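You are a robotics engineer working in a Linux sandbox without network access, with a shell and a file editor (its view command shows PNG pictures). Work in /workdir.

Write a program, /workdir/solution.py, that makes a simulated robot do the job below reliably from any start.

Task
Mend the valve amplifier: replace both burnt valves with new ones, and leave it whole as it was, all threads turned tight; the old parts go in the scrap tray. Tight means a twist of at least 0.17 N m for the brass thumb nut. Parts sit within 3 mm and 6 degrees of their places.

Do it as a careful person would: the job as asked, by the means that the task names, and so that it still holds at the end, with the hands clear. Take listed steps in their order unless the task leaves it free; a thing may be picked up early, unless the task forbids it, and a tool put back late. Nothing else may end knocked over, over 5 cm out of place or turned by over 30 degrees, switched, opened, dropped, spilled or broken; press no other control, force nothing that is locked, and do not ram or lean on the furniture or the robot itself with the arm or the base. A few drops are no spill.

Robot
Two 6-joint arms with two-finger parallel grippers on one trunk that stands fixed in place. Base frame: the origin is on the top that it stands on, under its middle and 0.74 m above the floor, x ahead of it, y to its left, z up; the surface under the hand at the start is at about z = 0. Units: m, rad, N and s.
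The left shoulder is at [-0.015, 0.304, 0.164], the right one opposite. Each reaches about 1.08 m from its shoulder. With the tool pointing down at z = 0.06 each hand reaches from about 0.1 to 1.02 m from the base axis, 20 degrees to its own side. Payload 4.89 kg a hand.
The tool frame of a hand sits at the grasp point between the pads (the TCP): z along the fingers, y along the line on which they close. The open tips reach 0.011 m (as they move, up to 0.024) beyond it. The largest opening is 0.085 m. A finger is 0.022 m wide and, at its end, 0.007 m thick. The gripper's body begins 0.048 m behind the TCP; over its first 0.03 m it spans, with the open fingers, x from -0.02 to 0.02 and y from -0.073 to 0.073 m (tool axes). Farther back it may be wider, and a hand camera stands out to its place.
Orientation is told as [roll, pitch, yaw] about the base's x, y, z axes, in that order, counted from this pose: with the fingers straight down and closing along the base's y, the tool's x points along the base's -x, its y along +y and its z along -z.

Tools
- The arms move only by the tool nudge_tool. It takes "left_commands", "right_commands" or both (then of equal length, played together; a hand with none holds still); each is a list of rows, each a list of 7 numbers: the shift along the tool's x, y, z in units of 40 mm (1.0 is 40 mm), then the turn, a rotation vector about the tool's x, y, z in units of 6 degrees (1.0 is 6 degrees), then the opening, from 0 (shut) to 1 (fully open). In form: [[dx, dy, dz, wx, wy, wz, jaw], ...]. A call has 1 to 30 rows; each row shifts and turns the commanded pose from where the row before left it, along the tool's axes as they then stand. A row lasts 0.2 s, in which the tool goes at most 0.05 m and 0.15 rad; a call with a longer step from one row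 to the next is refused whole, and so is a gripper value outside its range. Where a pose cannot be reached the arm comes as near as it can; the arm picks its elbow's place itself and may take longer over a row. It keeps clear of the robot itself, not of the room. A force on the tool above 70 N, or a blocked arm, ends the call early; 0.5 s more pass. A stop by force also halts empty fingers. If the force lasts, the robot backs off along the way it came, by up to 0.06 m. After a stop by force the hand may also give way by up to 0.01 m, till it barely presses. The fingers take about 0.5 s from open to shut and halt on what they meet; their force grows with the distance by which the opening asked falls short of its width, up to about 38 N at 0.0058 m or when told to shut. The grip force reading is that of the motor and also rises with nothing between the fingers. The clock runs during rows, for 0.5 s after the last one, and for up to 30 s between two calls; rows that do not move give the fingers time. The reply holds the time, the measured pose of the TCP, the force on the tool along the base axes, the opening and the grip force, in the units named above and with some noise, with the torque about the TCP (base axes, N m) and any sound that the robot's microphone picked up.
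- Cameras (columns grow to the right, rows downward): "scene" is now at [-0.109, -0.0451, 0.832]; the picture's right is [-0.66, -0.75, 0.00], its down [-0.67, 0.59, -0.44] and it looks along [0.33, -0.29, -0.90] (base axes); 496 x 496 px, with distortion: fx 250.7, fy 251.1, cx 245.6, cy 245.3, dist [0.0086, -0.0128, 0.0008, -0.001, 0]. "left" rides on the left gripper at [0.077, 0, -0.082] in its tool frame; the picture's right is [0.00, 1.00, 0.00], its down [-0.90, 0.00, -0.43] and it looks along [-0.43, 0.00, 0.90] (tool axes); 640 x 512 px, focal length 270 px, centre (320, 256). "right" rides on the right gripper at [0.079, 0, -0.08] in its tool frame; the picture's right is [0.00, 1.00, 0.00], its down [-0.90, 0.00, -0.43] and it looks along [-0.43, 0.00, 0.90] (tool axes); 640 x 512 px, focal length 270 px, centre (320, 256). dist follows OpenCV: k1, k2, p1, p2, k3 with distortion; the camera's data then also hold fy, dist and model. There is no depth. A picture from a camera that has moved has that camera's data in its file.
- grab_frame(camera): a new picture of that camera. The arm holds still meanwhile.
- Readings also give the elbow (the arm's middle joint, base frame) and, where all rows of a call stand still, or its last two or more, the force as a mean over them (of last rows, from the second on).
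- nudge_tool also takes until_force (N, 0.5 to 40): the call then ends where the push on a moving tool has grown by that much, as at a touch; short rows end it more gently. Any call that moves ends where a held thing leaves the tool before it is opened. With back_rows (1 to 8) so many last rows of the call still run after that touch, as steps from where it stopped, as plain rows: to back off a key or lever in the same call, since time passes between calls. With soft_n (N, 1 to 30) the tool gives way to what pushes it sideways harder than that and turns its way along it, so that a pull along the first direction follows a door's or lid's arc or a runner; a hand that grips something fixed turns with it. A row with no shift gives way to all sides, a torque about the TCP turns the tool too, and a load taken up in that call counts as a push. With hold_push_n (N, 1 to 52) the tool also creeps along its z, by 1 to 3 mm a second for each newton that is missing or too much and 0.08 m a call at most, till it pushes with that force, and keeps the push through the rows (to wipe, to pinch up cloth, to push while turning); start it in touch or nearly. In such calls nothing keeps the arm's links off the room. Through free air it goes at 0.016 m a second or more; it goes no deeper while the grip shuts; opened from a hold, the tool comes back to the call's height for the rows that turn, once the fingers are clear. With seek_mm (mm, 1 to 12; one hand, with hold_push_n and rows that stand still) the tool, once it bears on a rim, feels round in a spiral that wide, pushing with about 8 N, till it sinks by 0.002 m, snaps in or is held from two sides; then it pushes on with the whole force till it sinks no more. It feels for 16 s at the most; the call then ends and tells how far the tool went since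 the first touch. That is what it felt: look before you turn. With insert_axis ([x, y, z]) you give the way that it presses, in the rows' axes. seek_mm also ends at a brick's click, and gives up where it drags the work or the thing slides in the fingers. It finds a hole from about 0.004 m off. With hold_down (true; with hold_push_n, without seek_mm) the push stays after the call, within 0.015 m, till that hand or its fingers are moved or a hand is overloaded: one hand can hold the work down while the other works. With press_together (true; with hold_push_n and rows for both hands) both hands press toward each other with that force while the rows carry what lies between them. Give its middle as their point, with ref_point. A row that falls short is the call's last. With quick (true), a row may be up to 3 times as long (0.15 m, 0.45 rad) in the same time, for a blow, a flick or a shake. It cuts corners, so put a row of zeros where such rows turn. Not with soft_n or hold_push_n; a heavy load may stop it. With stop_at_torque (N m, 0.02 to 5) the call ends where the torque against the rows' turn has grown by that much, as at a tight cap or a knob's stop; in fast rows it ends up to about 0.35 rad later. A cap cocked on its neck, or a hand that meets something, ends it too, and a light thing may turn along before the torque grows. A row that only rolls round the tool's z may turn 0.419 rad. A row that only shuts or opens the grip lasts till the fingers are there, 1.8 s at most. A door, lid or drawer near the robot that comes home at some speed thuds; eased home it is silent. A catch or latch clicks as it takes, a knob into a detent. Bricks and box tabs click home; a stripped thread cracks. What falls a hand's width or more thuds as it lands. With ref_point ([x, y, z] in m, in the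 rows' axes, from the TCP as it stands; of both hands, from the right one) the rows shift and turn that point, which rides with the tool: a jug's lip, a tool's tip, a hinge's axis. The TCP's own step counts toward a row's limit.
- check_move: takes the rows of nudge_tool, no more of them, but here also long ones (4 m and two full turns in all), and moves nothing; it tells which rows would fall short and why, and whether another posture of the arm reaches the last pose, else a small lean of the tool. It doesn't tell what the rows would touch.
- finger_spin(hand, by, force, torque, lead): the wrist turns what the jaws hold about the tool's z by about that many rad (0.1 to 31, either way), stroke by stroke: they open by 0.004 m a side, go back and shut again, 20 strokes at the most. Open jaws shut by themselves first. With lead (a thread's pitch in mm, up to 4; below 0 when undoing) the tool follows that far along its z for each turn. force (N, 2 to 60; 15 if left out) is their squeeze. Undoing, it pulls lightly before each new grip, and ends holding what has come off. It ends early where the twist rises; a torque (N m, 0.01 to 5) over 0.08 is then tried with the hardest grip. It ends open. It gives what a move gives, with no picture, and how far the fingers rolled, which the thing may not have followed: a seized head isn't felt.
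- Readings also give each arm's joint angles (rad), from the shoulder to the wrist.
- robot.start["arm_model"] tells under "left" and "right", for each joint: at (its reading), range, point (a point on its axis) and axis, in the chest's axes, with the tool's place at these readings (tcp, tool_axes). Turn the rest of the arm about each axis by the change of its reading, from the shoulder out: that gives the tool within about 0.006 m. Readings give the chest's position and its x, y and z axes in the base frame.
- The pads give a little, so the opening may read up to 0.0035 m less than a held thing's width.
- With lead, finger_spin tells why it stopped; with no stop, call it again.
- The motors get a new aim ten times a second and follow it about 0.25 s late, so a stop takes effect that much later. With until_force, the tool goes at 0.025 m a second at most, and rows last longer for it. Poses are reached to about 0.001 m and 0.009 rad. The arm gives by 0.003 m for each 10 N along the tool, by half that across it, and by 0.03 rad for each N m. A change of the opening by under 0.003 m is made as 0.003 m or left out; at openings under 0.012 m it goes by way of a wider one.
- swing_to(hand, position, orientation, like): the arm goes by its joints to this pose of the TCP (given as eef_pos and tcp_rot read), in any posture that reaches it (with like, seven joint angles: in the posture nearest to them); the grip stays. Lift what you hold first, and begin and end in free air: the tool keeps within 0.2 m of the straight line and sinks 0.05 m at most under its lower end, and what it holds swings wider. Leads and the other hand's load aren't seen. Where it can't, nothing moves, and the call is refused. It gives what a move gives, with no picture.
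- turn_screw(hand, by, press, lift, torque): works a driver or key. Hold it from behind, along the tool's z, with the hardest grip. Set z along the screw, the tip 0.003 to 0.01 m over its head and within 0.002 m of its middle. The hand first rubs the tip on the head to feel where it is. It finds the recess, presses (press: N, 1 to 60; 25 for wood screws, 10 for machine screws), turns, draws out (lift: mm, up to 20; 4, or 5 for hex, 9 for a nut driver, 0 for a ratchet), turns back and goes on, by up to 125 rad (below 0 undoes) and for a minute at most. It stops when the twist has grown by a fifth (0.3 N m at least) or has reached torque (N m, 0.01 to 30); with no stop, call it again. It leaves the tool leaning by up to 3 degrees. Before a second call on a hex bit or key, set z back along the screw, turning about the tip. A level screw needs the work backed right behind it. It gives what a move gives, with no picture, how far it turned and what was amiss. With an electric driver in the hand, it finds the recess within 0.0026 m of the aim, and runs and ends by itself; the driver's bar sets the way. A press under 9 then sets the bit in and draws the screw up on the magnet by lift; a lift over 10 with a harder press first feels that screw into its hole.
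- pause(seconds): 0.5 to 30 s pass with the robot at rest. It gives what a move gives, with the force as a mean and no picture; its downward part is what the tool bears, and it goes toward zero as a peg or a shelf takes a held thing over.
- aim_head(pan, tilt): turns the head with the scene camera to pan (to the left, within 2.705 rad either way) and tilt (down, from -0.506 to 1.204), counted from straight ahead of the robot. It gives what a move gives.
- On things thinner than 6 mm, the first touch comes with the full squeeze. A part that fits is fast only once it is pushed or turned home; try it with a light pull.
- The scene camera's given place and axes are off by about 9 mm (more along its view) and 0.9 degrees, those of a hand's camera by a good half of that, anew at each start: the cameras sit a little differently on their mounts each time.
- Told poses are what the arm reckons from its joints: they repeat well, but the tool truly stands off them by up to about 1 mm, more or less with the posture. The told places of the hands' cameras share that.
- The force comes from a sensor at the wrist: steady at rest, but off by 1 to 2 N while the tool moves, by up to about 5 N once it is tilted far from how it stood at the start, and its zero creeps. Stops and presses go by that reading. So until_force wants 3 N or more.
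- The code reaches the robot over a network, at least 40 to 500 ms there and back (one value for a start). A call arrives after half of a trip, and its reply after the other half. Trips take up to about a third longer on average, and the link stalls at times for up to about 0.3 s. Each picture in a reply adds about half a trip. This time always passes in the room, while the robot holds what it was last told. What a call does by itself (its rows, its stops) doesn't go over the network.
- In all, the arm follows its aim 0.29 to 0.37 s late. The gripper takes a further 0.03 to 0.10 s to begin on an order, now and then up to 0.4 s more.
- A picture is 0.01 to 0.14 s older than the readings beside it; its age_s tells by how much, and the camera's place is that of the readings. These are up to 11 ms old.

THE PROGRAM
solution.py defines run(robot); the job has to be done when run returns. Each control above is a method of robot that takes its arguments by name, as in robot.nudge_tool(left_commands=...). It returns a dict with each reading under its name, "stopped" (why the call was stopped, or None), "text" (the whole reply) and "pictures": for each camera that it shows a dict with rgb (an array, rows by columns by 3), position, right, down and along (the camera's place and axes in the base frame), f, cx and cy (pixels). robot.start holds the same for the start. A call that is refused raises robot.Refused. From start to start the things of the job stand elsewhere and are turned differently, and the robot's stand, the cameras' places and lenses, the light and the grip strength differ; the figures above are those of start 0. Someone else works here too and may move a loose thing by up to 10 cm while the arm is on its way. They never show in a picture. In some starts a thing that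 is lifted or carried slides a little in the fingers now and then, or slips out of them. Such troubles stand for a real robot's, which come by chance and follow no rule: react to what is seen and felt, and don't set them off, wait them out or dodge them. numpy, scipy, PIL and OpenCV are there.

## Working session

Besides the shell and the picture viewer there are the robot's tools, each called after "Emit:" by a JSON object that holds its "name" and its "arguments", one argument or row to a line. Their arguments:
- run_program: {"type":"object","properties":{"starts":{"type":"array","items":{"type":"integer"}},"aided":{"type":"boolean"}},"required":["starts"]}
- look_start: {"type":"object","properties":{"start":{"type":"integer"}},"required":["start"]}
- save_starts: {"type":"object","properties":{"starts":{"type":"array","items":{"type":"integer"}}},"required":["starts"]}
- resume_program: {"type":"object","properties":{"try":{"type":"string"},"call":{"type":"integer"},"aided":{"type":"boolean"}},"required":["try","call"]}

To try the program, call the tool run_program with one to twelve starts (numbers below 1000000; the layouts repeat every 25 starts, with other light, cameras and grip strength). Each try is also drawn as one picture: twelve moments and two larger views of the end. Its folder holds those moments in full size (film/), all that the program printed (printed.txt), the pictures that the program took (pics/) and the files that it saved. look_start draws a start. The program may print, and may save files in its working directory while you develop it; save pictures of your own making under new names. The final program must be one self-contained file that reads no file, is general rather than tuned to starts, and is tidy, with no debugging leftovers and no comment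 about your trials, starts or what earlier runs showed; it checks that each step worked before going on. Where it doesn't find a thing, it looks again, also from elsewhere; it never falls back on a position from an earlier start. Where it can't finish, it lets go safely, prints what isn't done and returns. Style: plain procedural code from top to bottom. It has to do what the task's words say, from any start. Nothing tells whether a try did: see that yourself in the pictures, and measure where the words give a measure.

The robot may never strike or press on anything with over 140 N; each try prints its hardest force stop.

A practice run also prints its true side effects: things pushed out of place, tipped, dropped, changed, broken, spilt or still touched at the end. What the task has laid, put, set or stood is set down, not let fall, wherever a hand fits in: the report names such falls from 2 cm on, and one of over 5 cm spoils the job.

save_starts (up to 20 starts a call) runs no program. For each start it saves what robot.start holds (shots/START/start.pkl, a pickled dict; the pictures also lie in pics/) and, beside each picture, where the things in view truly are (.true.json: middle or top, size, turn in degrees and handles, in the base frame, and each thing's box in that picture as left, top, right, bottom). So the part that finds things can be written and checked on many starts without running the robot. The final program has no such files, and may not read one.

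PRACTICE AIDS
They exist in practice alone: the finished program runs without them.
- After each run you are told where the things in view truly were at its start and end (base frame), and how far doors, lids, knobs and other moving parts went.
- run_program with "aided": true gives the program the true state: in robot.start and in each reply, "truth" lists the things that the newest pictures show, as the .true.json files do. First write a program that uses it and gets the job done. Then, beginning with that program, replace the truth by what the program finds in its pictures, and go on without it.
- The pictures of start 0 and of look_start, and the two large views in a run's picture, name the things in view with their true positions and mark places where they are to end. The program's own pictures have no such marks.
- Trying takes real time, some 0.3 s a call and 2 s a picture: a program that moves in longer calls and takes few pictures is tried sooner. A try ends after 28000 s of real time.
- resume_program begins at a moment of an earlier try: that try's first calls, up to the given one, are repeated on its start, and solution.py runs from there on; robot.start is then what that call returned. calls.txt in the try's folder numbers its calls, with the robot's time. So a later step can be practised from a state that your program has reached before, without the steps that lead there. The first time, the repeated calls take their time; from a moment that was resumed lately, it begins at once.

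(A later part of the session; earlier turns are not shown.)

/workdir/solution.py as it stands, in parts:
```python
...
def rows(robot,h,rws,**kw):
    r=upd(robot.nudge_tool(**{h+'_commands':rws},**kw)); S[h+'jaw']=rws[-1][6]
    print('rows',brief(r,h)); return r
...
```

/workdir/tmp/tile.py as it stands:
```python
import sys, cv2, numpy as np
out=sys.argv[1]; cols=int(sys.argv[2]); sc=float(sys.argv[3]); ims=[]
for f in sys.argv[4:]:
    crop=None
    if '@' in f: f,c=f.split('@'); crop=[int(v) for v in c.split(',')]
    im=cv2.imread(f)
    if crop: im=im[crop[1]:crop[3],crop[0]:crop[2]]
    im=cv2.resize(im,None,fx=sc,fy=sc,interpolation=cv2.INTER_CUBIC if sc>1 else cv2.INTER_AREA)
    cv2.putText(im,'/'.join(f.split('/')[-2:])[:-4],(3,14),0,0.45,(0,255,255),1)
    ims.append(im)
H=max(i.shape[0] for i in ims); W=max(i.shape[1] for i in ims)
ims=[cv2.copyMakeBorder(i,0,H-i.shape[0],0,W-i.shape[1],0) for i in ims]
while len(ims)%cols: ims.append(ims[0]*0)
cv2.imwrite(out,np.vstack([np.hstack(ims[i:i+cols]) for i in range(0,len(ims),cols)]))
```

```bash
cd /workdir; cat $(ls -d runs/* | tail -1)/printed.txt | sed 's/ q=\[[^]]*\]//' | cut -c1-420
```

```text
move left [0.35 0.35 0.45] t=2.6 p=[0.3499, 0.3501, 0.4492] rpy=[-0.004, -0.002, 0.002] F=[0.0, -0.3, -0.2] T=[0.07, -0.02, 0.0] gap=0.0851 gf=0.1 stop=None
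move right [ 0.4  -0.33  0.3 ] t=4.8 p=[0.3999, -0.3304, 0.2996] rpy=[0.0, 0.001, -0.002] F=[0.2, -0.4, 0.2] T=[0.07, 0.01, 0.0] gap=0.0851 gf=0.1 stop=None
rows t=6.0 p=[0.4, -0.3305, 0.2996] rpy=[0.002, 0.001, -0.002] F=[0.3, -0.7, 0.3] T=[0.11, 0.02, 0.0] gap=0.0851 gf=0.1 stop=None
rows t=7.2 p=[0.4, -0.3305, 0.2996] rpy=[0.002, 0.001, -0.002] F=[0.1, -0.5, 0.4] T=[0.08, 0.01, 0.01] gap=0.0851 gf=0.2 stop=None
rows t=8.3 p=[0.4, -0.3305, 0.2996] rpy=[0.002, 0.001, -0.002] F=[0.2, -0.5, 0.2] T=[0.08, 0.02, 0.0] gap=0.0851 gf=0.1 stop=None
rows t=9.3 p=[0.3991, -0.3302, 0.2997] rpy=[0.002, 0.001, -0.002] F=[0.1, -0.5, 0.2] T=[0.08, 0.0, 0.0] gap=0.0851 gf=0.1 stop=None
rows t=10.3 p=[0.3991, -0.3302, 0.2997] rpy=[0.002, 0.001, -0.002] F=[0.2, -0.6, 0.2] T=[0.09, 0.01, 0.0] gap=0.0851 gf=0.1 stop=None
rows t=11.3 p=[0.3981, -0.3301, 0.2996] rpy=[0.002, 0.001, -0.002] F=[0.2, -0.1, 0.3] T=[0.01, 0.02, 0.01] gap=0.0851 gf=0.0 stop=None
move right [ 0.4  -0.33  0.3 ] t=12.3 p=[0.4001, -0.3303, 0.3007] rpy=[0.002, 0.001, -0.002] F=[0.0, -0.5, -0.1] T=[0.05, 0.0, 0.0] gap=0.0851 gf=0.0 stop=None
move right [ 0.4  -0.33  0.3 ] t=13.3 p=[0.4003, -0.3306, 0.3001] rpy=[-0.007, -0.004, 0.005] F=[0.2, -0.2, 0.2] T=[0.04, 0.04, 0.0] gap=0.0851 gf=0.1 stop=None
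move right [ 0.4  -0.33  0.3 ] t=14.3 p=[0.3996, -0.3292, 0.2998] rpy=[0.002, 0.003, -0.004] F=[0.4, -0.1, 0.1] T=[0.0, 0.04, 0.01] gap=0.0851 gf=0.0 stop=None
[('valve amplifier', [0.301, -0.172, 0.086], -105.0, 0), ('valve cage', [0.274, -0.165, 0.117], -105.0, 0), ('valve', [0.437, -0.38, 0.015], 165.0, 93), ('valve', [0.274, -0.165, 0.099], -105.0, 0), ('valve', [0.195, -0.384, 0.015], -93.0, 93), ('brass thumb nut', [0.294, -0.09, 0.165], -105.0, 0), ('brass thumb nut', [0.254, -0.24, 0.165], -105.0, 0), ('burnt valve', [0.286, -0.123, 0.099], -105.0, 0), ('burnt valve
move right [ 0.33 -0.36  0.04] t=16.7 p=[0.3396, -0.3574, 0.0711] rpy=[0.009, 0.002, 0.0] F=[-0.6, -1.8, 2.5] T=[0.21, -0.06, 0.04] gap=0.0851 gf=0.0 stop=stopped in row 9 (right hand): the force on the tool passed its limit at 70 N (the readings are from after the stop); the commanded pose is now the measured one
move right [ 0.33 -0.36  0.  ] t=17.7 p=[0.3395, -0.3575, 0.0708] rpy=[0.012, 0.003, 0.002] F=[-1.0, -1.9, 1.7] T=[0.15, -0.03, 0.06] gap=0.0851 gf=0.0 stop=stopped in row 1 (right hand): the force on the tool changed by as much as was asked; the commanded pose now lies on the row's line, as far along as the tool got
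{'stopped': "stopped in row 1 (right hand): the force on the tool changed by as much as was asked; the commanded pose now lies on the row's line, as far along as the tool got", "right joints allow a turn about the tool's z of": [3.316, -2.793], 'stops so far': '1, the hardest at 70 N', 'stopped in row 1 (right hand)': "the force on the tool changed by as much as was asked; the commanded pose now lies on the row's lin
rows t=19.1 p=[0.3397, -0.3575, 0.071] rpy=[0.008, 0.004, 0.002] F=[-0.9, -1.5, 1.5] T=[0.13, -0.03, 0.05] gap=0.0851 gf=0.0 stop=None
move right [ 0.33 -0.36  0.04] t=20.7 p=[0.3299, -0.36, 0.0403] rpy=[-0.005, 0.005, -0.002] F=[0.1, -0.2, -0.1] T=[0.03, 0.01, 0.02] gap=0.05 gf=0.1 stop=None
move right [ 0.33 -0.36  0.  ] t=22.2 p=[0.3302, -0.36, 0.0304] rpy=[0.0, 0.003, -0.002] F=[-0.1, -0.5, 1.1] T=[0.03, -0.03, 0.0] gap=0.05 gf=0.1 stop=stopped in row 1 (right hand): the force on the tool changed by as much as was asked; the commanded pose now lies on the row's line, as far along as the tool got
{'stopped': "stopped in row 1 (right hand): the force on the tool changed by as much as was asked; the commanded pose now lies on the row's line, as far along as the tool got", "right joints allow a turn about the tool's z of": [3.316, -2.618], 'stops so far': '1, the hardest at 70 N', 'stopped in row 1 (right hand)': "the force on the tool changed by as much as was asked; the commanded pose now lies on the row's lin
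rows t=23.6 p=[0.3302, -0.3601, 0.0306] rpy=[-0.003, 0.005, -0.004] F=[0.0, -0.5, 0.9] T=[0.02, -0.01, -0.01] gap=0.05 gf=0.0 stop=None
move right [ 0.33 -0.36  0.04] t=25.1 p=[0.33, -0.3599, 0.0405] rpy=[0.002, -0.002, 0.003] F=[0.7, -0.3, -0.1] T=[0.02, 0.09, 0.01] gap=0.03 gf=0.1 stop=None
move right [ 0.33 -0.36  0.  ] t=26.9 p=[0.3299, -0.3601, 0.0231] rpy=[0.002, 0.0, 0.003] F=[-0.5, 0.0, 1.8] T=[-0.02, -0.02, 0.01] gap=0.03 gf=0.0 stop=stopped in row 2 (right hand): the force on the tool changed by as much as was asked; the commanded pose now lies on the row's line, as far along as the tool got
{'stopped': "stopped in row 2 (right hand): the force on the tool changed by as much as was asked; the commanded pose now lies on the row's line, as far along as the tool got", "right joints allow a turn about the tool's z of": [3.316, -2.618], 'stops so far': '1, the hardest at 70 N', 'stopped in row 2 (right hand)': "the force on the tool changed by as much as was asked; the commanded pose now lies on the row's lin
rows t=28.3 p=[0.3299, -0.3601, 0.0232] rpy=[0.002, -0.002, 0.003] F=[-0.4, -0.2, 0.9] T=[0.02, -0.02, 0.02] gap=0.03 gf=0.1 stop=None
move right [ 0.33 -0.36  0.04] t=29.9 p=[0.3297, -0.36, 0.0397] rpy=[0.002, -0.002, -0.005] F=[0.5, 0.0, 0.2] T=[0.0, 0.07, -0.01] gap=0.0 gf=27.8 stop=None
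move right [ 0.33 -0.36  0.  ] t=31.6 p=[0.3301, -0.3603, 0.0236] rpy=[0.004, 0.003, -0.005] F=[-0.1, -0.2, 1.0] T=[-0.02, 0.02, 0.0] gap=0.0 gf=27.7 stop=stopped in row 1 (right hand): the force on the tool passed its limit at 70 N (the readings are from after the stop); the commanded pose is now the measured one
{'stopped': 'stopped in row 1 (right hand): the force on the tool passed its limit at 70 N (the readings are from after the stop); the commanded pose is now the measured one', "right joints allow a turn about the tool's z of": [3.316, -2.618], 'stops so far': '2, the hardest at 70 N', 'stopped in row 1 (right hand)': 'the force on the tool passed its limit at 70 N (the readings are from after the stop); the commanded
rows t=32.9 p=[0.3302, -0.3602, 0.0236] rpy=[0.004, 0.003, -0.005] F=[-0.2, -0.3, 0.9] T=[0.02, -0.01, 0.0] gap=0.0 gf=27.5 stop=None
move right [ 0.33 -0.36  0.3 ] t=35.1 p=[0.3291, -0.3596, 0.2997] rpy=[0.0, -0.005, -0.005] F=[-0.2, 0.2, 0.0] T=[-0.05, -0.03, -0.01] gap=0.0851 gf=0.0 stop=None
move right [ 0.3228 -0.1779  0.26  ] t=37.1 p=[0.3214, -0.1773, 0.2598] rpy=[-0.006, 0.0, -0.256] F=[0.0, -0.8, 0.1] T=[0.09, -0.02, 0.01] gap=0.0851 gf=0.0 stop=None
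move right [ 0.3174 -0.1394  0.26  ] t=39.5 p=[0.3181, -0.1396, 0.2603] rpy=[0.002, -0.002, 0.534] F=[0.3, -0.1, 0.0] T=[0.03, 0.04, 0.0] gap=0.0851 gf=0.0 stop=None
move right [ 0.286  -0.1163  0.26  ] t=41.9 p=[0.2862, -0.1171, 0.2607] rpy=[0.007, -0.002, 1.34] F=[0.0, 0.1, 0.5] T=[-0.02, -0.01, 0.0] gap=0.0851 gf=0.0 stop=None
move right [ 0.2476 -0.1228  0.26  ] t=44.2 p=[0.2471, -0.1222, 0.2604] rpy=[0.0, 0.003, 2.138] F=[0.1, -0.1, 0.3] T=[0.02, 0.04, 0.02] gap=0.0851 gf=0.1 stop=None
move right [ 0.2989 -0.2087  0.26  ] t=47.6 p=[0.2695, -0.1602, 0.26] rpy=[0.007, 0.003, -2.738] F=[-0.2, 0.1, 0.1] T=[-0.02, -0.04, 0.01] gap=0.0851 gf=0.0 stop=None
move right [ 0.2602 -0.2129  0.26  ] t=48.8 p=[0.2695, -0.1602, 0.26] rpy=[0.007, 0.003, -2.738] F=[-0.2, 0.2, 0.2] T=[-0.04, -0.04, 0.01] gap=0.0851 gf=0.1 stop=None
move right [ 0.2301 -0.1881  0.26  ] t=49.9 p=[0.264, -0.1623, 0.2601] rpy=[0.007, 0.003, -2.73] F=[0.1, -0.1, 0.1] T=[0.02, 0.03, 0.0] gap=0.0851 gf=0.2 stop=None
[('valve amplifier', [0.301, -0.172, 0.086], -105.0, 0), ('valve cage', [0.274, -0.165, 0.117], -105.0, 0), ('valve', [0.437, -0.38, 0.015], 165.0, 93), ('valve', [0.274, -0.165, 0.099], -105.0, 0), ('valve', [0.195, -0.384, 0.015], -93.0, 93), ('brass thumb nut', [0.294, -0.09, 0.165], -105.0, 0), ('brass thumb nut', [0.254, -0.24, 0.165], -105.0, 0), ('burnt valve', [0.286, -0.123, 0.099], -105.0, 0), ('burnt valve
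move right [ 0.2543 -0.2403  0.23  ] t=51.1 p=[0.263, -0.1617, 0.2599] rpy=[0.015, 0.005, -2.723] F=[0.1, 0.1, 0.2] T=[-0.01, 0.02, 0.02] gap=0.0451 gf=0.0 stop=None
move right [ 0.2543 -0.2403  0.186 ] t=52.3 p=[0.2632, -0.1606, 0.26] rpy=[0.015, 0.005, -2.723] F=[-0.1, -0.3, 0.5] T=[0.03, -0.03, 0.01] gap=0.0451 gf=0.1 stop=None
clock: 55.0
left_eef_pos: [0.3503, 0.3502, 0.4494]
left_tcp_rot: [0.0, 0.0, 0.002]
left_contact_force: [-0.1, -0.3, -0.3]
left_mean force: [0.16, -0.16, -0.38]
left_ft_torque: [0.06, -0.03, -0.01]
left_finger_gap: 0.0851
left_grip_force: 0.1
left_joint angles: [-0.23, -0.478, 0.0, 1.656, 1.178, 1.571, -0.229]
left_elbow: [-0.1291, 0.3689, 0.5411]
right_eef_pos: [0.2632, -0.1607, 0.26]
right_tcp_rot: [0.015, 0.005, -2.725]
right_contact_force: [-0.2, 0.1, 0.3]
right_mean force: [-0.19, 0.02, 0.2]
right_ft_torque: [-0.02, -0.03, 0.01]
right_finger_gap: 0.0
right_grip_force: 30.0
right_joint angles: [0.499, -0.459, 0.0, 2.14, 1.686, 1.587, -3.06]
right_elbow: [-0.1081, -0.5041, 0.5449]
chest position: [0.0, -0.0, 0.164]
chest axes: [[1.0, 0.0, 0.0], [0.0, 1.0, 0.0], [0.0, 0.0, 1.0]]
head pan, tilt: [-0.232, 1.021]
stops so far: 2, the hardest at 70 N
fingers rolled: 0.0
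strokes: 0
stopped: the jaws are shut, and hold nothing
[('brass thumb nut', [0.294, -0.09, 0.165], -105.0, 0), ('brass thumb nut', [0.254, -0.24, 0.165], -105.0, 0), ('reel nut', [0.361, 0.285, 0.007], -90.0, 0)]
t=57.5 p=[0.2632, -0.1607, 0.26] rpy=[0.015, 0.005, -2.725] F=[-0.4, 0.1, 0.2] T=[-0.01, -0.06, 0.01] gap=0.0 gf=30.0 stop=the jaws are shut, and hold nothing {'stopped': 'the jaws are shut, and hold nothing', 'stops so far': '2, the hardest at 70 N', 'fingers rolled': 0.0, 'strokes': 0}
[('brass thumb nut', [0.294, -0.09, 0.165], -105.0, 0), ('brass thumb nut', [0.254, -0.24, 0.165], -105.0, 0), ('reel nut', [0.361, 0.285, 0.007], -90.0, 0)]
```

```bash
cd /workdir; cat > lib0.py <<'E'
import numpy as np, cv2, pickle, json
from scipy.spatial.transform import Rotation as Rot
R0=np.diag([-1.,1.,-1.]); EZ=np.array([0,0,1.])
S={}
SIDE={'right':1,'left':-1}
LO=np.array([-2.96706,-1.65806,0.03491,-1.15192,-2.96706,-3.05433]); HI=np.array([2.96706,1.95477,2.86234,4.76475,2.96706,3.05433])
def rpy2R(rpy): return Rot.from_euler('xyz',rpy).as_matrix()@R0
def R2rpy(R): return Rot.from_matrix(R@R0).as_euler('xyz')
def down(yaw): return rpy2R([0,0,yaw])
def fk(h,q):
    s=SIDE[h]; B=np.array([0.06,-0.42*s,0.164]); psi=s*q[0]
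    f=np.array([np.cos(psi),np.sin(psi),0]); n=s*np.array([-np.sin(psi),np.cos(psi),0])
    a=q[1]+q[2]; th=a-q[3]
    w1=B+0.425*(np.sin(q[1])*f+np.cos(q[1])*EZ)+0.392*(np.sin(a)*f+np.cos(a)*EZ)
    d=np.cos(th)*f-np.sin(th)*EZ; e=np.sin(th)*f+np.cos(th)*EZ
    W=w1+0.134*n+0.1*d
    z=-e*np.sin(q[4])+n*np.cos(q[4])
    x=-d*np.cos(q[5])+s*np.cross(z,-d)*np.sin(q[5])
    return W+0.242*z,np.column_stack([x,np.cross(z,x),z])
def ik(h,p,R):
    s=SIDE[h]; B=np.array([0.06,-0.42*s,0.164]); z=R[:,2]
    W=p-0.242*z-B; r=np.hypot(W[0],W[1])
    if r<0.135: return None
    psi=np.arctan2(W[1],W[0])-s*np.arcsin(0.134/r)
    f=np.array([np.cos(psi),np.sin(psi),0]); n=s*np.array([-np.sin(psi),np.cos(psi),0])
    q5=np.arccos(np.clip(z@n,-1,1)); th=np.arctan2(-z@f,-z[2])
    d=np.cos(th)*f-np.sin(th)*EZ; w=W-0.1*d; X,Z=w@f,w[2]
    c=(X*X+Z*Z-0.425**2-0.392**2)/(2*0.425*0.392)
    if abs(c)>1: return None
    q3=np.arccos(c); q2=np.arctan2(X,Z)-np.arctan2(0.392*np.sin(q3),0.425+0.392*c)
    q6=np.arctan2(s*np.cross(z,-d)@R[:,0],-d@R[:,0])
    q=np.array([s*psi,q2,q3,q2+q3-th,q5,q6])
    return q if (q>LO).all() and (q<HI).all() else None
def upd(r):
    S['r']=r
    return r
def pose(h):
    r=S['r']; return np.array(r[h+'_eef_pos']), rpy2R(r[h+'_tcp_rot'])
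def sync(h): S[h]=pose(h)
def begin(robot):
    upd(robot.start); S['robot']=robot
    for h in SIDE: sync(h); S[h+'jaw']=0.085 if robot.start[h+'_finger_gap']>0.08 or robot.start[h+'_grip_force']<5 and 0 else (0 if robot.start[h+'_grip_force']>5 else robot.start[h+'_finger_gap'])
def brief(r,h):
    return f"t={r['clock']:.1f} p={r[h+'_eef_pos']} rpy={r[h+'_tcp_rot']} F={r[h+'_contact_force']} T={r[h+'_ft_torque']} gap={r[h+'_finger_gap']} gf={r[h+'_grip_force']} stop={(r['stopped'] or '')[:90]}"
def play(h,poses,jaw=None,quiet=False,**kw):
    if jaw is not None: S[h+'jaw']=jaw
    for i in range(0,len(poses),30):
        p,R=S[h]; rows=[]
        for p1,R1 in poses[i:i+30]:
            rows.append([*map(float,R.T@(p1-p)/0.04),*map(float,Rot.from_matrix(R.T@R1).as_rotvec()/np.radians(6)),S[h+'jaw']/0.085]); p,R=p1,R1
        r=upd(S['robot'].nudge_tool(**{h+'_commands':rows},**kw)); S[h]=(p,R)
        if r['stopped'] or 'hold_push_n' in kw or 'soft_n' in kw:
            sync(h); break
    if not quiet: print(h[0],np.round(poses[-1][0],4),brief(r,h),{k:v for k,v in extra(r).items() if 'stop' not in k})
    return r
def line(h,p1,R1=None,step=0.04,astep=0.13,jaw=None,still=0,**kw):
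    p0,Ra=S[h]; p1=np.array(p1,float)
    rv=np.zeros(3) if R1 is None else Rot.from_matrix(Ra.T@R1).as_rotvec()
    n=max(1,int(np.ceil(max(np.linalg.norm(p1-p0)/step,np.linalg.norm(rv)/astep))))
    P=[(p0+(p1-p0)*t,Ra@Rot.from_rotvec(rv*t).as_matrix()) for t in np.arange(1,n+1)/n]
    return play(h,P+P[-1:]*still,jaw,**kw)
def rel(h,d,**kw): return line(h,S[h][0]+np.array(d),**kw)
def jmove(h,p1,R1,jaw=None):
    qa=ik(h,*S[h]); qb=ik(h,np.array(p1,float),R1)
    assert qb is not None,(p1,R1)
    for n in range(1,400):
        P=[fk(h,qa+(qb-qa)*t) for t in np.arange(n+1)/n]
        if all(np.linalg.norm(a[0]-b[0])<0.045 and Rot.from_matrix(a[1].T@b[1]).magnitude()<0.14 for a,b in zip(P,P[1:])): break
    return play(h,P[1:],jaw)
def grip(h,w,**kw): return play(h,[S[h]],w,**kw)
def snap(cam,name):
    r=S['robot'].grab_frame(camera=cam)
    pic=r['pictures'][cam]
    d=dict(pic); d['truth']=r.get('truth'); d['read']={k:v for k,v in S['r'].items() if k not in('pictures','text','truth')}
    pickle.dump(d,open(name+'.pkl','wb'))
    cv2.imwrite(name+'.png',pic['rgb'][:,:,::-1])
    return r
def tr(r,*names):
    return [(t['name'],t.get('centre',t.get('top')),t.get('yaw'),t.get('tilt')) for t in (r.get('truth') or []) if any(n in t['name'] for n in names)]
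def extra(r):
    return {k:v for k,v in r.items() if not k.startswith(('left','right','chest','head')) and k not in('text','pictures','truth','clock')}
def spin(h,**kw):
    r=upd(S['robot'].finger_spin(hand=h,**kw)); sync(h); print('spin',kw,brief(r,h),extra(r)); return r
E
cat > tmp/t.py <<'E'
exec(open('lib0.py').read())
np.set_printoptions(precision=4,suppress=True,linewidth=200)
import glob
for f in glob.glob('shots/1*/start.pkl')[:4]+glob.glob('runs/00[34]*/*.pkl')[:8]:
    d=pickle.load(open(f,'rb')); d=d.get('read',d)
    for h in SIDE:
        q=np.delete(d[h+'_joint angles'],2); p,R=fk(h,q); Rm=rpy2R(d[h+'_tcp_rot'])
        qi=ik(h,np.array(d[h+'_eef_pos']),Rm)
        print(h,p-d[h+'_eef_pos'],Rot.from_matrix(R.T@Rm).as_rotvec(),None if qi is None else qi-q)
E
python3 tmp/t.py
cat > ex2.py <<'E'
def run(robot):
    begin(robot); h='right'
    jmove('left',[0.35,0.35,0.45],down(0))
    c=np.array([0.2742,-0.1652]); a=np.radians(-105); u=np.array([np.cos(a),np.sin(a)])
    R=down(a+np.pi/2)
    for k,dy in enumerate((0,0.8,1.6,2.4,-0.8,-1.6,-2.2)):
        Rk=down(a+np.pi/2+dy)
        jmove(h,np.r_[c,0.26]-Rk[:,0]*0.05,Rk); r=snap(h,f'top{k}')
    n=c+u*0.078
    jmove(h,[*n,0.23],R,jaw=0.045); snap(h,'nut0')
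    line(h,[*n,0.186],R,step=0.015); snap(h,'nut1')
    spin(h,by=-3.0,lead=-1.0)
    r=snap(h,'nut2'); print(tr(r,'brass'))
    spin(h,by=-12.0,lead=-1.0)
    r=snap(h,'nut3'); print(tr(r,'brass'))
    r=spin(h,by=-31.0,lead=-1.0)
    r=snap(h,'nut4'); print(tr(r,'brass'))
E
cat lib0.py ex2.py > solution.py
```

```text
right [-0.0005 -0.0004  0.0002] [-0.0014 -0.0009 -0.    ] [ 0.0005  0.0006 -0.0001  0.0008 -0.0016  0.0005]
left [ 0.0007  0.     -0.0001] [0.0002 0.0001 0.    ] [ 0.0006 -0.0012  0.0011 -0.0001 -0.0002  0.0006]
right [ 0.0003 -0.0003  0.0003] [-0.0008  0.0019  0.    ] [ 0.0007  0.0005  0.0003 -0.0012 -0.0005  0.0007]
left [-0.0002 -0.0002  0.0006] [-0.0011  0.0017  0.    ] [-0.0004  0.001  -0.0003 -0.0013 -0.0002 -0.0004]
right [-0.0002 -0.0002 -0.0002] [-0.0002 -0.002   0.    ] [ 0.0009 -0.0004 -0.      0.0016 -0.0006  0.0009]
left [-0.0002 -0.      0.0002] [ 0.0002  0.0001 -0.    ] [-0.0003  0.0001  0.0003  0.0004 -0.0002 -0.0003]
right [-0.001  -0.0003  0.0004] [-0.     -0.0002 -0.001 ] [ 0.0018 -0.0002  0.0013  0.0011 -0.0002  0.0008]
left [-0.0004 -0.0002  0.0009] [-0.001   0.0017 -0.002 ] [-0.0007  0.0012  0.0004 -0.0004 -0.0002  0.0013]
right [-0.0001 -0.0002 -0.0003] [ 0.0008 -0.0003  0.    ] [ 0.0002  0.0001 -0.0006  0.0003 -0.0002  0.0002]
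left [-0.      0.0002  0.    ] [ 0.0002 -0.     -0.001 ] [ 0.0005  0.0001 -0.      0.0001 -0.0002  0.0015]
right [ 0.0001 -0.0004 -0.0003] [ 0.0019 -0.0007 -0.0002] None
left [-0.      0.0002  0.    ] [ 0.0002 -0.     -0.001 ] [ 0.0005  0.0001 -0.      0.0001 -0.0002  0.0015]
right [ 0.0002 -0.0003  0.0004] [ 0.0007 -0.0013  0.0008] None
left [-0.      0.0002  0.    ] [ 0.0002 -0.     -0.001 ] [ 0.0005  0.0001 -0.      0.0001 -0.0002  0.0015]
right [-0.0007  0.0002  0.    ] [ 0.0014 -0.0008  0.001 ] [-0.0014  0.      0.0005  0.002   0.0004 -0.0004]
left [-0.      0.0002  0.    ] [ 0.0002 -0.     -0.001 ] [ 0.0005  0.0001 -0.      0.0001 -0.0002  0.0015]
right [ 0.0004 -0.0003 -0.0002] [ 0.0009  0.0007 -0.0012] None
left [-0.      0.0002  0.    ] [ 0.0002 -0.     -0.001 ] [ 0.0005  0.0001 -0.      0.0001 -0.0002  0.0015]
right [0.0001 0.     0.0001] [ 0.0003 -0.0007  0.002 ] [-0.     -0.0007  0.0008  0.0009  0.0002  0.002 ]
left [-0.      0.0002  0.    ] [ 0.0002 -0.     -0.001 ] [ 0.0005  0.0001 -0.      0.0001 -0.0002  0.0015]
right [ 0.0002 -0.     -0.0003] [-0.0003  0.0001  0.    ] [ 0.     -0.0004 -0.0005 -0.001  -0.0003  0.    ]
left [-0.0001 -0.0001  0.    ] [ 0.0002 -0.     -0.002 ] [-0.0005  0.0001 -0.      0.0001 -0.0002  0.0015]
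right [-0.0003  0.0005  0.0003] [-0.0002 -0.0025  0.0008] None
left [-0.      0.0002  0.    ] [ 0.0002 -0.     -0.001 ] [ 0.0005  0.0001 -0.      0.0001 -0.0002  0.0015]
```

Emit:
{"name": "run_program", "arguments": {
  "starts": [17],
  "aided": true
}}

```text
start 17: the program ran to its end; ended at 166 s after 25 calls; force stops 0; side effects: none; picture: runs/005_start17/film.png
truly, at the start (base frame, m): valve amplifier middle [0.301, -0.172, 0.086], turned -105.0 degrees; valve cage middle [0.274, -0.165, 0.117], turned -105.0 degrees; valve middle [0.437, -0.38, 0.015], turned 165.0 degrees; valve middle [0.274, -0.165, 0.099], turned -105.0 degrees; valve middle [0.195, -0.384, 0.015], turned -93.0 degrees; brass thumb nut middle [0.294, -0.09, 0.165], turned -105.0 degrees; brass thumb nut middle [0.254, -0.24, 0.165], turned -105.0 degrees; burnt valve middle [0.286, -0.123, 0.099], turned -105.0 degrees; burnt valve middle [0.263, -0.208, 0.099], turned -105.0 degrees; scrap tray top [0.309, 0.068, 0.004], turned -103.0 degrees; amplifier leaflet middle [0.585, -0.175, 0.233], turned -90.0 degrees
truly, at the end (base frame, m): valve amplifier middle [0.301, -0.172, 0.086], turned -105.0 degrees; valve cage middle [0.274, -0.165, 0.117], turned -105.0 degrees; valve middle [0.437, -0.38, 0.015], turned 165.0 degrees; valve middle [0.274, -0.165, 0.099], turned -105.0 degrees; valve middle [0.195, -0.384, 0.015], turned -93.0 degrees; brass thumb nut middle [0.294, -0.09, 0.165], turned -105.0 degrees; brass thumb nut middle [0.254, -0.241, 0.17], turned 74.0 degrees; burnt valve middle [0.285, -0.123, 0.099], turned -105.0 degrees; burnt valve middle [0.263, -0.208, 0.099], turned -105.0 degrees; scrap tray top [0.309, 0.068, 0.004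], turned -103.0 degrees; valve holder middle [0.35, -0.432, 0.011], turned -90.0 degrees; amplifier leaflet middle [0.585, -0.175, 0.233], turned -90.0 degrees; scrap tray middle [0.309, 0.068, 0.016], turned -103.0 degrees; white synth lead middle [0.439, -0.565, 0.002]; guide roller middle [0.361, 0.35, 0.009], turned -90.0 degrees; capstan sleeve middle [0.301, 0.35, 0.009], turned -90.0 degrees
.35 0.35 0.45] t=3.0 p=[0.3507, 0.35, 0.45] rpy=[-0.002, -0.002, 0.002] F=[-0.2, 0.2, -0.1] T=[0.0, -0.03, 0.0] gap=0.0851 gf=0.1 stop= {}
r [ 0.3225 -0.1781  0.26  ] t=5.8 p=[0.3218, -0.1789, 0.26] rpy=[-0.002, -0.005, -0.257] F=[0.3, 0.1, 0.4] T=[0.0, 0.04, 0.01] gap=0.0851 gf=0.1 stop= {}
r [ 0.3171 -0.1396  0.26  ] t=8.0 p=[0.3168, -0.14, 0.26] rpy=[-0.002, 0.002, 0.539] F=[-0.1, -0.4, 0.3] T=[0.06, -0.02, 0.0] gap=0.0851 gf=0.1 stop= {}
r [ 0.2857 -0.1165  0.26  ] t=10.1 p=[0.285, -0.1169, 0.2595] rpy=[-0.005, 0.004, 1.339] F=[0.8, -0.5, 0.3] T=[0.08, 0.1, 0.0] gap=0.0851 gf=0.0 stop= {}
r [ 0.2473 -0.123   0.26  ] t=12.3 p=[0.2475, -0.124, 0.2603] rpy=[-0.002, 0.0, 2.138] F=[0.9, -0.5, -0.2] T=[0.08, 0.14, 0.0] gap=0.0851 gf=0.0 stop= {}
r [ 0.2986 -0.2089  0.26  ] t=17.9 p=[0.2976, -0.2096, 0.26] rpy=[-0.002, 0.004, -1.063] F=[0.1, 0.2, 0.6] T=[-0.05, 0.03, 0.01] gap=0.0851 gf=0.0 stop= {}
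r [ 0.2599 -0.2131  0.26  ] t=20.1 p=[0.2594, -0.2138, 0.26] rpy=[0.004, 0.002, -1.859] F=[0.5, -0.6, 0.0] T=[0.09, 0.08, 0.0] gap=0.0851 gf=0.1 stop= {}
r [ 0.2353 -0.1966  0.26  ] t=22.0 p=[0.2345, -0.1975, 0.26] rpy=[0.002, -0.003, -2.46] F=[0.4, 0.0, 0.1] T=[0.02, 0.06, -0.01] gap=0.0851 gf=0.0 stop= {}
r [ 0.254  -0.2405  0.23  ] t=26.2 p=[0.2534, -0.2409, 0.23] rpy=[0.0, 0.0, -0.262] F=[0.0, 0.2, 0.2] T=[-0.04, 0.01, 0.01] gap=0.0451 gf=0.1 stop= {}
r [ 0.254  -0.2405  0.186 ] t=27.8 p=[0.2538, -0.2408, 0.1858] rpy=[0.0, 0.0, -0.262] F=[0.5, -0.3, 0.6] T=[0.03, 0.07, 0.02] gap=0.0451 gf=0.0 stop= {}
spin {'by': -3.0, 'lead': -1.0} t=39.5 p=[0.2548, -0.2408, 0.1867] rpy=[0.002, -0.005, 2.742] F=[0.0, 0.0, 0.1] T=[-0.03, 0.01, 0.02] gap=0.0381 gf=0.0 stop= {'stopped': None, 'fingers rolled': -3.002, 'strokes': 2}
[('brass thumb nut', [0.294, -0.09, 0.165], -105.0, 0), ('brass thumb nut', [0.254, -0.24, 0.166], 67.0, 0)]
spin {'by': -12.0, 'lead': -1.0} t=102.2 p=[0.2542, -0.2404, 0.1885] rpy=[0.003, 0.003, 2.175] F=[0.1, -0.1, 0.3] T=[0.0, 0.02, 0.0] gap=0.0381 gf=0.0 stop= {'stopped': None, 'fingers rolled': -12.008, 'strokes': 5}
[('brass thumb nut', [0.294, -0.09, 0.165], -105.0, 0), ('brass thumb nut', [0.254, -0.241, 0.168], 35.0, 0)]
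spin {'by': -31.0, 'lead': -1.0} t=166.3 p=[0.2538, -0.2407, 0.1913] rpy=[0.0, 0.004, 2.866] F=[0.1, -0.4, -0.2] T=[0.04, 0.0, -0.02] gap=0.0381 gf=0.0 stop= {'stopped': None, 'fingers rolled': -13.265, 'strokes': 5}
[('brass thumb nut', [0.294, -0.09, 0.165], -105.0, 0), ('brass thumb nut', [0.254, -0.241, 0.17], 74.0, 0)]
```

```bash
cd /workdir; cat > ex3.py <<'E'
def run(robot):
    begin(robot); h='right'; S['rightjaw']=0.038
    for k in range(5):
        r=spin(h,by=-12.0,lead=-1.0)
        q=snap(h,f'nut{k}'); print(tr(q,'brass'))
        if r['stopped'] or r['right_grip_force']>5: break
    print(r['text'])
E
cat lib0.py ex3.py > solution.py; cd runs/005_start17; python3 ../../tmp/tile.py ../../tmp/a.png 3 1 top0.png top2.png top4.png nut0.png nut1.png nut4.png
```

```text
(no output)
```

View /workdir/tmp/a.png

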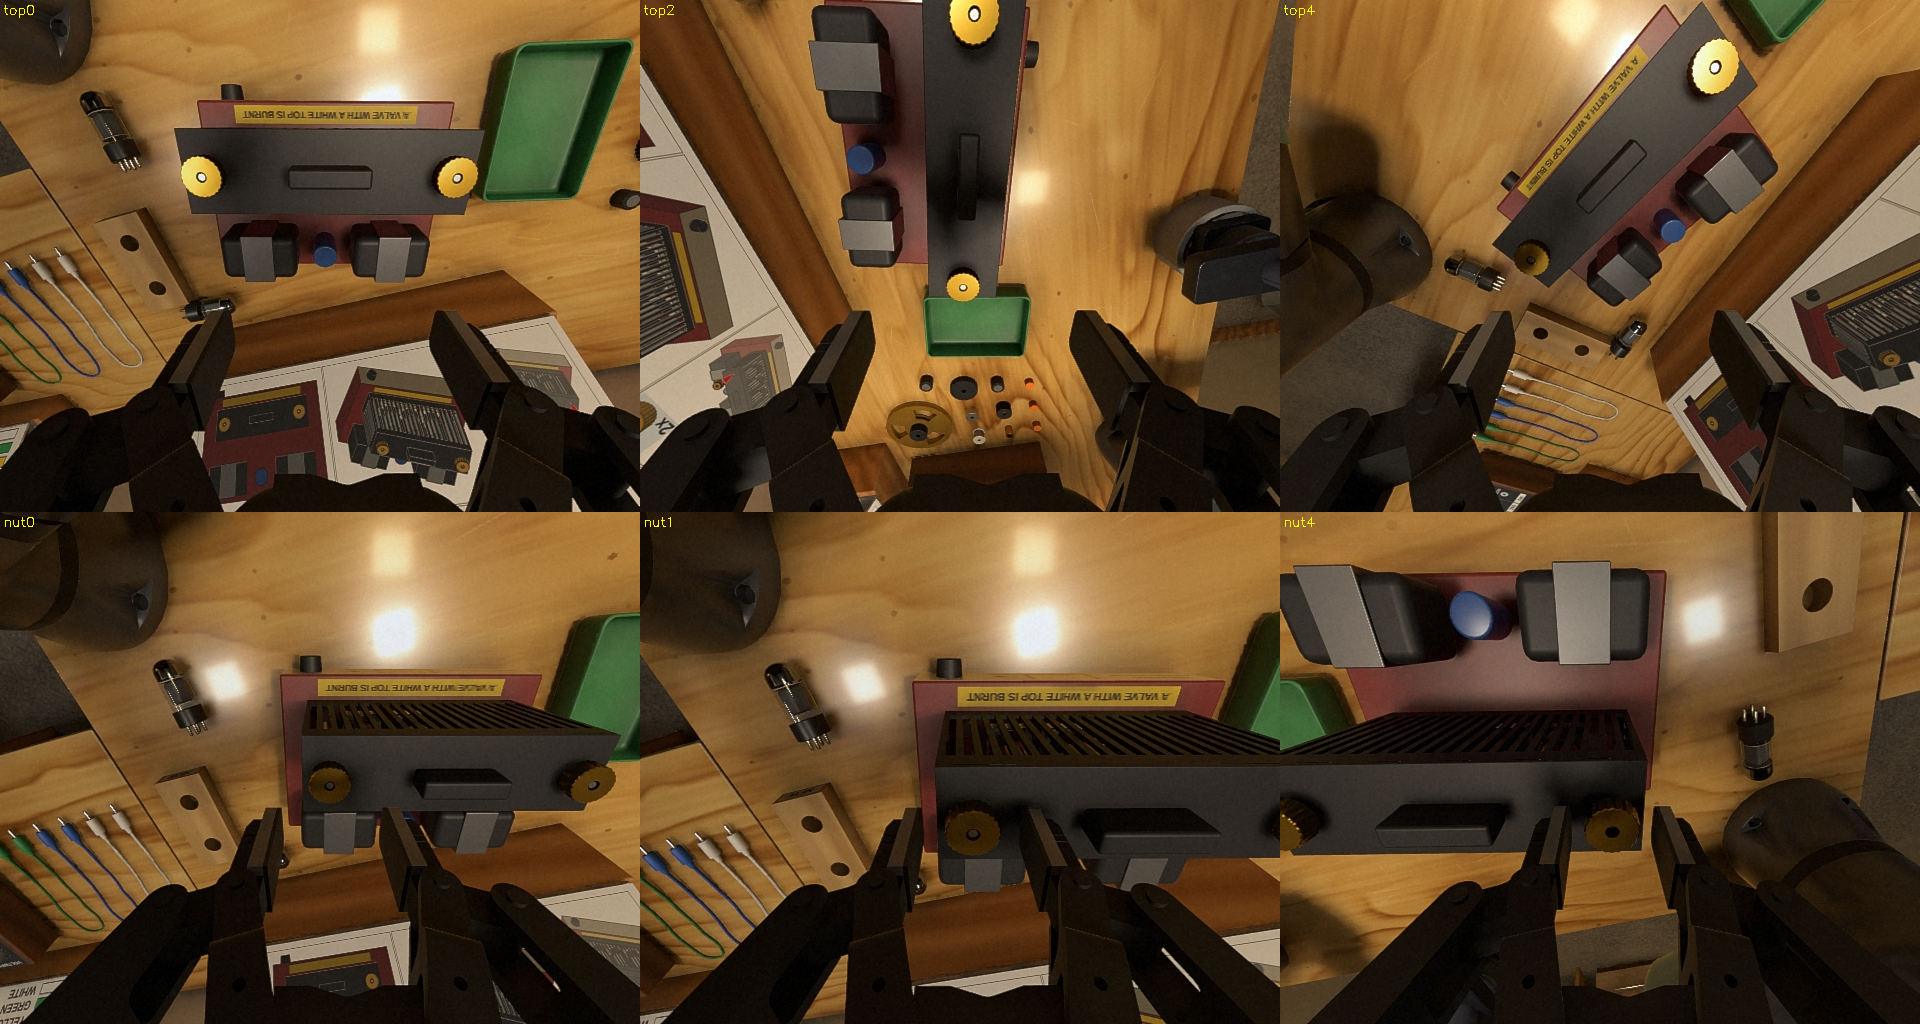

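Emit:
{"name": "resume_program", "arguments": {
  "try": "runs/005_start17",
  "call": 24,
  "aided": true
}}

```text
start 17: the program ran to its end; ended at 226 s after 2 calls; force stops 0; side effects: amp nut is still touched; picture: runs/006_start17/film.png
truly, at the start (base frame, m): valve amplifier middle [0.301, -0.172, 0.086], turned -105.0 degrees; valve cage middle [0.274, -0.165, 0.117], turned -105.0 degrees; valve middle [0.437, -0.38, 0.015], turned 165.0 degrees; valve middle [0.274, -0.165, 0.099], turned -105.0 degrees; valve middle [0.195, -0.384, 0.015], turned -93.0 degrees; brass thumb nut middle [0.294, -0.09, 0.165], turned -105.0 degrees; brass thumb nut middle [0.254, -0.24, 0.165], turned -105.0 degrees; burnt valve middle [0.286, -0.123, 0.099], turned -105.0 degrees; burnt valve middle [0.263, -0.208, 0.099], turned -105.0 degrees; scrap tray top [0.309, 0.068, 0.004], turned -103.0 degrees; amplifier leaflet middle [0.585, -0.175, 0.233], turned -90.0 degrees
truly, at the end (base frame, m): valve amplifier middle [0.301, -0.172, 0.086], turned -105.0 degrees; valve cage middle [0.274, -0.165, 0.117], turned -105.0 degrees; valve middle [0.437, -0.38, 0.015], turned 165.0 degrees; valve middle [0.274, -0.165, 0.099], turned -105.0 degrees; valve middle [0.195, -0.384, 0.015], turned -93.0 degrees; brass thumb nut middle [0.294, -0.09, 0.165], turned -105.0 degrees; brass thumb nut middle [0.254, -0.241, 0.176], turned 42.0 degrees; burnt valve middle [0.285, -0.123, 0.099], turned -105.0 degrees; burnt valve middle [0.263, -0.208, 0.099], turned -105.0 degrees; scrap tray top [0.309, 0.068, 0.004], turned -103.0 degrees; valve holder middle [0.35, -0.432, 0.011], turned -90.0 degrees; amplifier leaflet middle [0.585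, -0.175, 0.233], turned -90.0 degrees; scrap tray middle [0.309, 0.068, 0.016], turned -103.0 degrees; white synth lead middle [0.439, -0.565, 0.002]; guide roller middle [0.361, 0.35, 0.009], turned -90.0 degrees; capstan sleeve middle [0.301, 0.35, 0.009], turned -90.0 degrees
spin {'by': -12.0, 'lead': -1.0} t=226.0 p=[0.2538, -0.2408, 0.1985] rpy=[-0.002, -0.003, 2.293] F=[0.6, 0.0, -0.7] T=[-0.03, 0.07, 0.0] gap=0.0248 gf=36.7 stop=it has come off its thread and is still held {'stopped': 'it has come off its thread and is still held', 'fingers rolled': -12.008, 'strokes': 5}
[('brass thumb nut', [0.294, -0.09, 0.165], -105.0, 0), ('brass thumb nut', [0.254, -0.241, 0.176], 42.0, 0)]
clock: 226.0
left_eef_pos: [0.3509, 0.3499, 0.4501]
left_tcp_rot: [0.0, 0.0, 0.002]
left_contact_force: [-0.4, 0.0, 0.0]
left_ft_torque: [0.0, -0.08, 0.02]
left_finger_gap: 0.0851
left_grip_force: 0.1
left_joint angles: [-0.229, -0.475, 0.0, 1.653, 1.176, 1.571, -0.227]
left_elbow: [-0.128, 0.369, 0.5419]
right_eef_pos: [0.2538, -0.2408, 0.1985]
right_tcp_rot: [-0.002, -0.003, 2.293]
right_contact_force: [0.6, 0.0, -0.7]
right_ft_torque: [-0.03, 0.07, 0.0]
right_finger_gap: 0.0248
right_grip_force: 36.7
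right_joint angles: [0.209, -0.66, 0.0, 2.382, 1.723, 1.566, -2.084]
right_elbow: [-0.1961, -0.467, 0.5001]
chest position: [0.0, -0.0, 0.164]
chest axes: [[1.0, 0.0, 0.0], [0.0, 1.0, 0.0], [0.0, 0.0, 1.0]]
head pan, tilt: [-0.232, 1.021]
fingers rolled: -12.008
strokes: 5
stopped: it has come off its thread and is still held
```

```bash
cd /workdir; cat > ex4.py <<'E'
def setdown(h,z0,f=3):
    p=S[h][0].copy(); p[2]=z0+0.006
    line(h,p,step=0.025); p[2]=z0-0.008
    return line(h,p,step=0.001,until_force=f)
def run(robot):
    begin(robot); h='right'
    c=np.array([0.2742,-0.1652]); a=np.radians(-105); u=np.array([np.cos(a),np.sin(a)])
    R=down(a+np.pi/2)
    snap(h,'held0')
    rel(h,[0,0,0.02],step=0.004); r=snap(h,'held1'); print(tr(r,'brass'))
    jmove(h,[0.15,-0.17,0.22],down(0))
    setdown(h,0.022); grip(h,0.045); rel(h,[0,0,0.05]); r=snap(h,'nutdown'); print(tr(r,'brass'))
    rel(h,[0,0,0.16])
    n=c-u*0.078
    jmove(h,[*n,0.23],down(-2.0),jaw=0.04)
    line(h,[*n,0.186],step=0.015)
    for k in range(5):
        r=spin(h,by=-31.0,lead=-1.0)
        if r['stopped']: break
    S['rightjaw']=0
    rel(h,[0,0,0.02],step=0.004)
    jmove(h,[0.15,-0.12,0.22],down(0))
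    setdown(h,0.022); grip(h,0.045); rel(h,[0,0,0.05]); r=snap(h,'nutdown2'); print(tr(r,'brass'))
    rel(h,[0,0,0.16])
    jmove(h,np.r_[c,0.26]-R[:,0]*0.05,R); r=snap(h,'nonuts')
    Rc=down(a+np.pi)
    jmove(h,[*c,0.23],Rc,jaw=0.035); snap(h,'cage0')
    line(h,[*c,0.186],step=0.015); snap(h,'cage1')
    grip(h,0); snap(h,'cage2')
    rel(h,[0,0,0.02],step=0.002,still=3); snap(h,'cage3')
    rel(h,[0,0,0.11],step=0.01,still=3); r=snap(h,'cage4'); print(tr(r,'cage','bar','valve'))
    jmove(h,[0.17,0.03,0.316],down(np.pi/2))
    setdown(h,0.186-0.055,4); grip(h,0.035); rel(h,[0,0,0.13]); r=snap(h,'cagedown'); print(tr(r,'cage','bar'))
    for k,dy in enumerate((0,1.0,-1.0,2.6)):
        Rk=down(a+np.pi/2+dy)
        jmove(h,np.r_[c,0.25]-Rk[:,0]*0.04,Rk,jaw=0.085); r=snap(h,f'bar{k}')
    print(r['truth'])
E
cat lib0.py ex4.py > solution.py
```

```text
(no output)
```

Emit:
{"name": "resume_program", "arguments": {
  "try": "runs/006_start17",
  "call": 26,
  "aided": true
}}

```text
start 17: the program ran to its end; ended at 481 s after 49 calls; force stops 0; side effects: none; picture: runs/007_start17/film.png
truly, at the start (base frame, m): valve amplifier middle [0.301, -0.172, 0.086], turned -105.0 degrees; valve cage middle [0.274, -0.165, 0.117], turned -105.0 degrees; valve middle [0.437, -0.38, 0.015], turned 165.0 degrees; valve middle [0.274, -0.165, 0.099], turned -105.0 degrees; valve middle [0.195, -0.384, 0.015], turned -93.0 degrees; brass thumb nut middle [0.294, -0.09, 0.165], turned -105.0 degrees; brass thumb nut middle [0.254, -0.24, 0.165], turned -105.0 degrees; burnt valve middle [0.286, -0.123, 0.099], turned -105.0 degrees; burnt valve middle [0.263, -0.208, 0.099], turned -105.0 degrees; scrap tray top [0.309, 0.068, 0.004],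 turned -103.0 degrees; amplifier leaflet middle [0.585, -0.175, 0.233], turned -90.0 degrees
truly, at the end (base frame, m): valve amplifier middle [0.301, -0.172, 0.086], turned -105.0 degrees; valve retainer bar middle [0.274, -0.165, 0.148], turned -105.0 degrees; valve cage middle [0.17, 0.031, 0.062], turned -90.0 degrees; valve middle [0.274, -0.165, 0.099], turned -105.0 degrees; valve middle [0.195, -0.384, 0.015], turned -93.0 degrees; brass thumb nut middle [0.151, -0.119, 0.007], turned -166.0 degrees; brass thumb nut middle [0.15, -0.17, 0.007], turned -90.0 degrees; burnt valve middle [0.285, -0.123, 0.099], turned -105.0 degrees; burnt valve middle [0.263, -0.208, 0.099], turned -105.0 degrees; scrap tray top [0.309, 0.068, 0.004], turned -103.0 degrees; scrap tray middle [0.309, 0.068, 0.016], turned -103.0 degrees; amplifier leaflet middle [0.585, -0.175, 0.233], turned -90.0 degrees; valve holder middle [0.35, -0.432, 0.011], turned -90.0 degrees; tape machine knob middle [0.301, 0.215, 0.009], turned -90.0 degrees; tape machine knob middle [0.421, 0.185, 0.009], turned -90.0 degrees; roller cap middle [0.246, 0.23, 0.006], turned -90.0 degrees
02, 0.005, -1.26] F=[0.4, -0.2, 0.2] T=[0.02, 0.06, 0.01] gap=0.0851 gf=0.2 stop= {}
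r [ 0.2464 -0.1364  0.25  ] t=481.1 p=[0.2471, -0.1364, 0.2496] rpy=[0.002, 0.0, 2.335] F=[0.1, -0.2, -0.1] T=[0.02, 0.0, 0.03] gap=0.0851 gf=0.1 stop= {}
[{'name': 'valve amplifier', 'centre': [0.301, -0.172, 0.086], 'size': [0.24, 0.184, 0.171], 'yaw': -105.0, 'tilt': 0, 'foot_top_z': [0.0, 0.171]}, {'name': 'valve retainer bar', 'centre': [0.274, -0.165, 0.148], 'size': [0.176, 0.02, 0.012], 'yaw': -105.0, 'tilt': 0, 'foot_top_z': [0.142, 0.154]}, {'name': 'valve cage', 'centre': [0.17, 0.031, 0.062], 'size': [0.19, 0.054, 0.124], 'yaw': -90.0, 'tilt': 0, 'foot_top_z': [0.0, 0.124]}, {'name': 'valve', 'centre': [0.274, -0.165, 0.099], 'size': [0.032, 0.032, 0.082], 'yaw': -105.0, 'tilt': 0, 'foot_top_z': [0.058, 0.14]}, {'name': 'valve', 'centre': [0.195, -0.384, 0.015], 'size': [0.032, 0.032, 0.082], 'yaw': -93.0, 'tilt': 93, 'foot_top_z': [-0.009, 0.039]}, {'name': 'brass thumb nut', 'centre': [0.151, -0.119, 0.007], 'size': [0.025, 0.025, 0.013], 'yaw': -166.0, 'tilt': 0, 'foot_top_z': [0.0, 0.013]}, {'name': 'brass thumb nut', 'centre': [0.15, -0.17, 0.007], 'size': [0.025, 0.025, 0.013], 'yaw': -90.0, 'tilt': 0, 'foot_top_z': [0.0, 0.013]}, {'name': 'burnt valve', 'centre': [0.285, -0.123, 0.099], 'size': [0.032, 0.032, 0.082], 'yaw': -105.0, 'tilt': 0, 'foot_top_z': [0.058, 0.14]}, {'name': 'burnt valve', 'centre': [0.263, -0.208, 0.099], 'size': [0.032, 0.032, 0.082], 'yaw': -105.0, 'tilt': 0, 'foot_top_z': [0.058, 0.14]}, {'name': 'scrap tray', 'top': [0.309, 0.068, 0.004], 'size': [0.104, 0.144], 'yaw': -103.0}, {'name': 'scrap tray', 'centre': [0.309, 0.068, 0.016], 'size': [0.11, 0.15, 0.032], 'yaw': -103.0, 'tilt': 0, 'foot_top_z': [0.0, 0.032]}, {'name': 'amplifier leaflet', 'centre': [0.585, -0.175, 0.233], 'size': [0.42, 0.193, 0.265], 'yaw': -90.0, 'tilt':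 0, 'foot_top_z': [0.1, 0.365]}, {'name': 'valve holder', 'centre': [0.35, -0.432, 0.011], 'size': [0.06, 0.14, 0.022], 'yaw': -90.0, 'tilt': 0, 'foot_top_z': [0.0, 0.022]}, {'name': 'tape machine knob', 'centre': [0.301, 0.215, 0.009], 'size': [0.024, 0.024, 0.017], 'yaw': -90.0, 'tilt': 0, 'foot_top_z': [0.0, 0.017]}, {'name': 'tape machine knob', 'centre': [0.421, 0.185, 0.009], 'size': [0.024, 0.024, 0.017], 'yaw': -90.0, 'tilt': 0, 'foot_top_z': [0.0, 0.017]}, {'name': 'roller cap', 'centre': [0.246, 0.23, 0.006], 'size': [0.016, 0.016, 0.011], 'yaw': -90.0, 'tilt': 0, 'foot_top_z': [0.0, 0.011]}]
```

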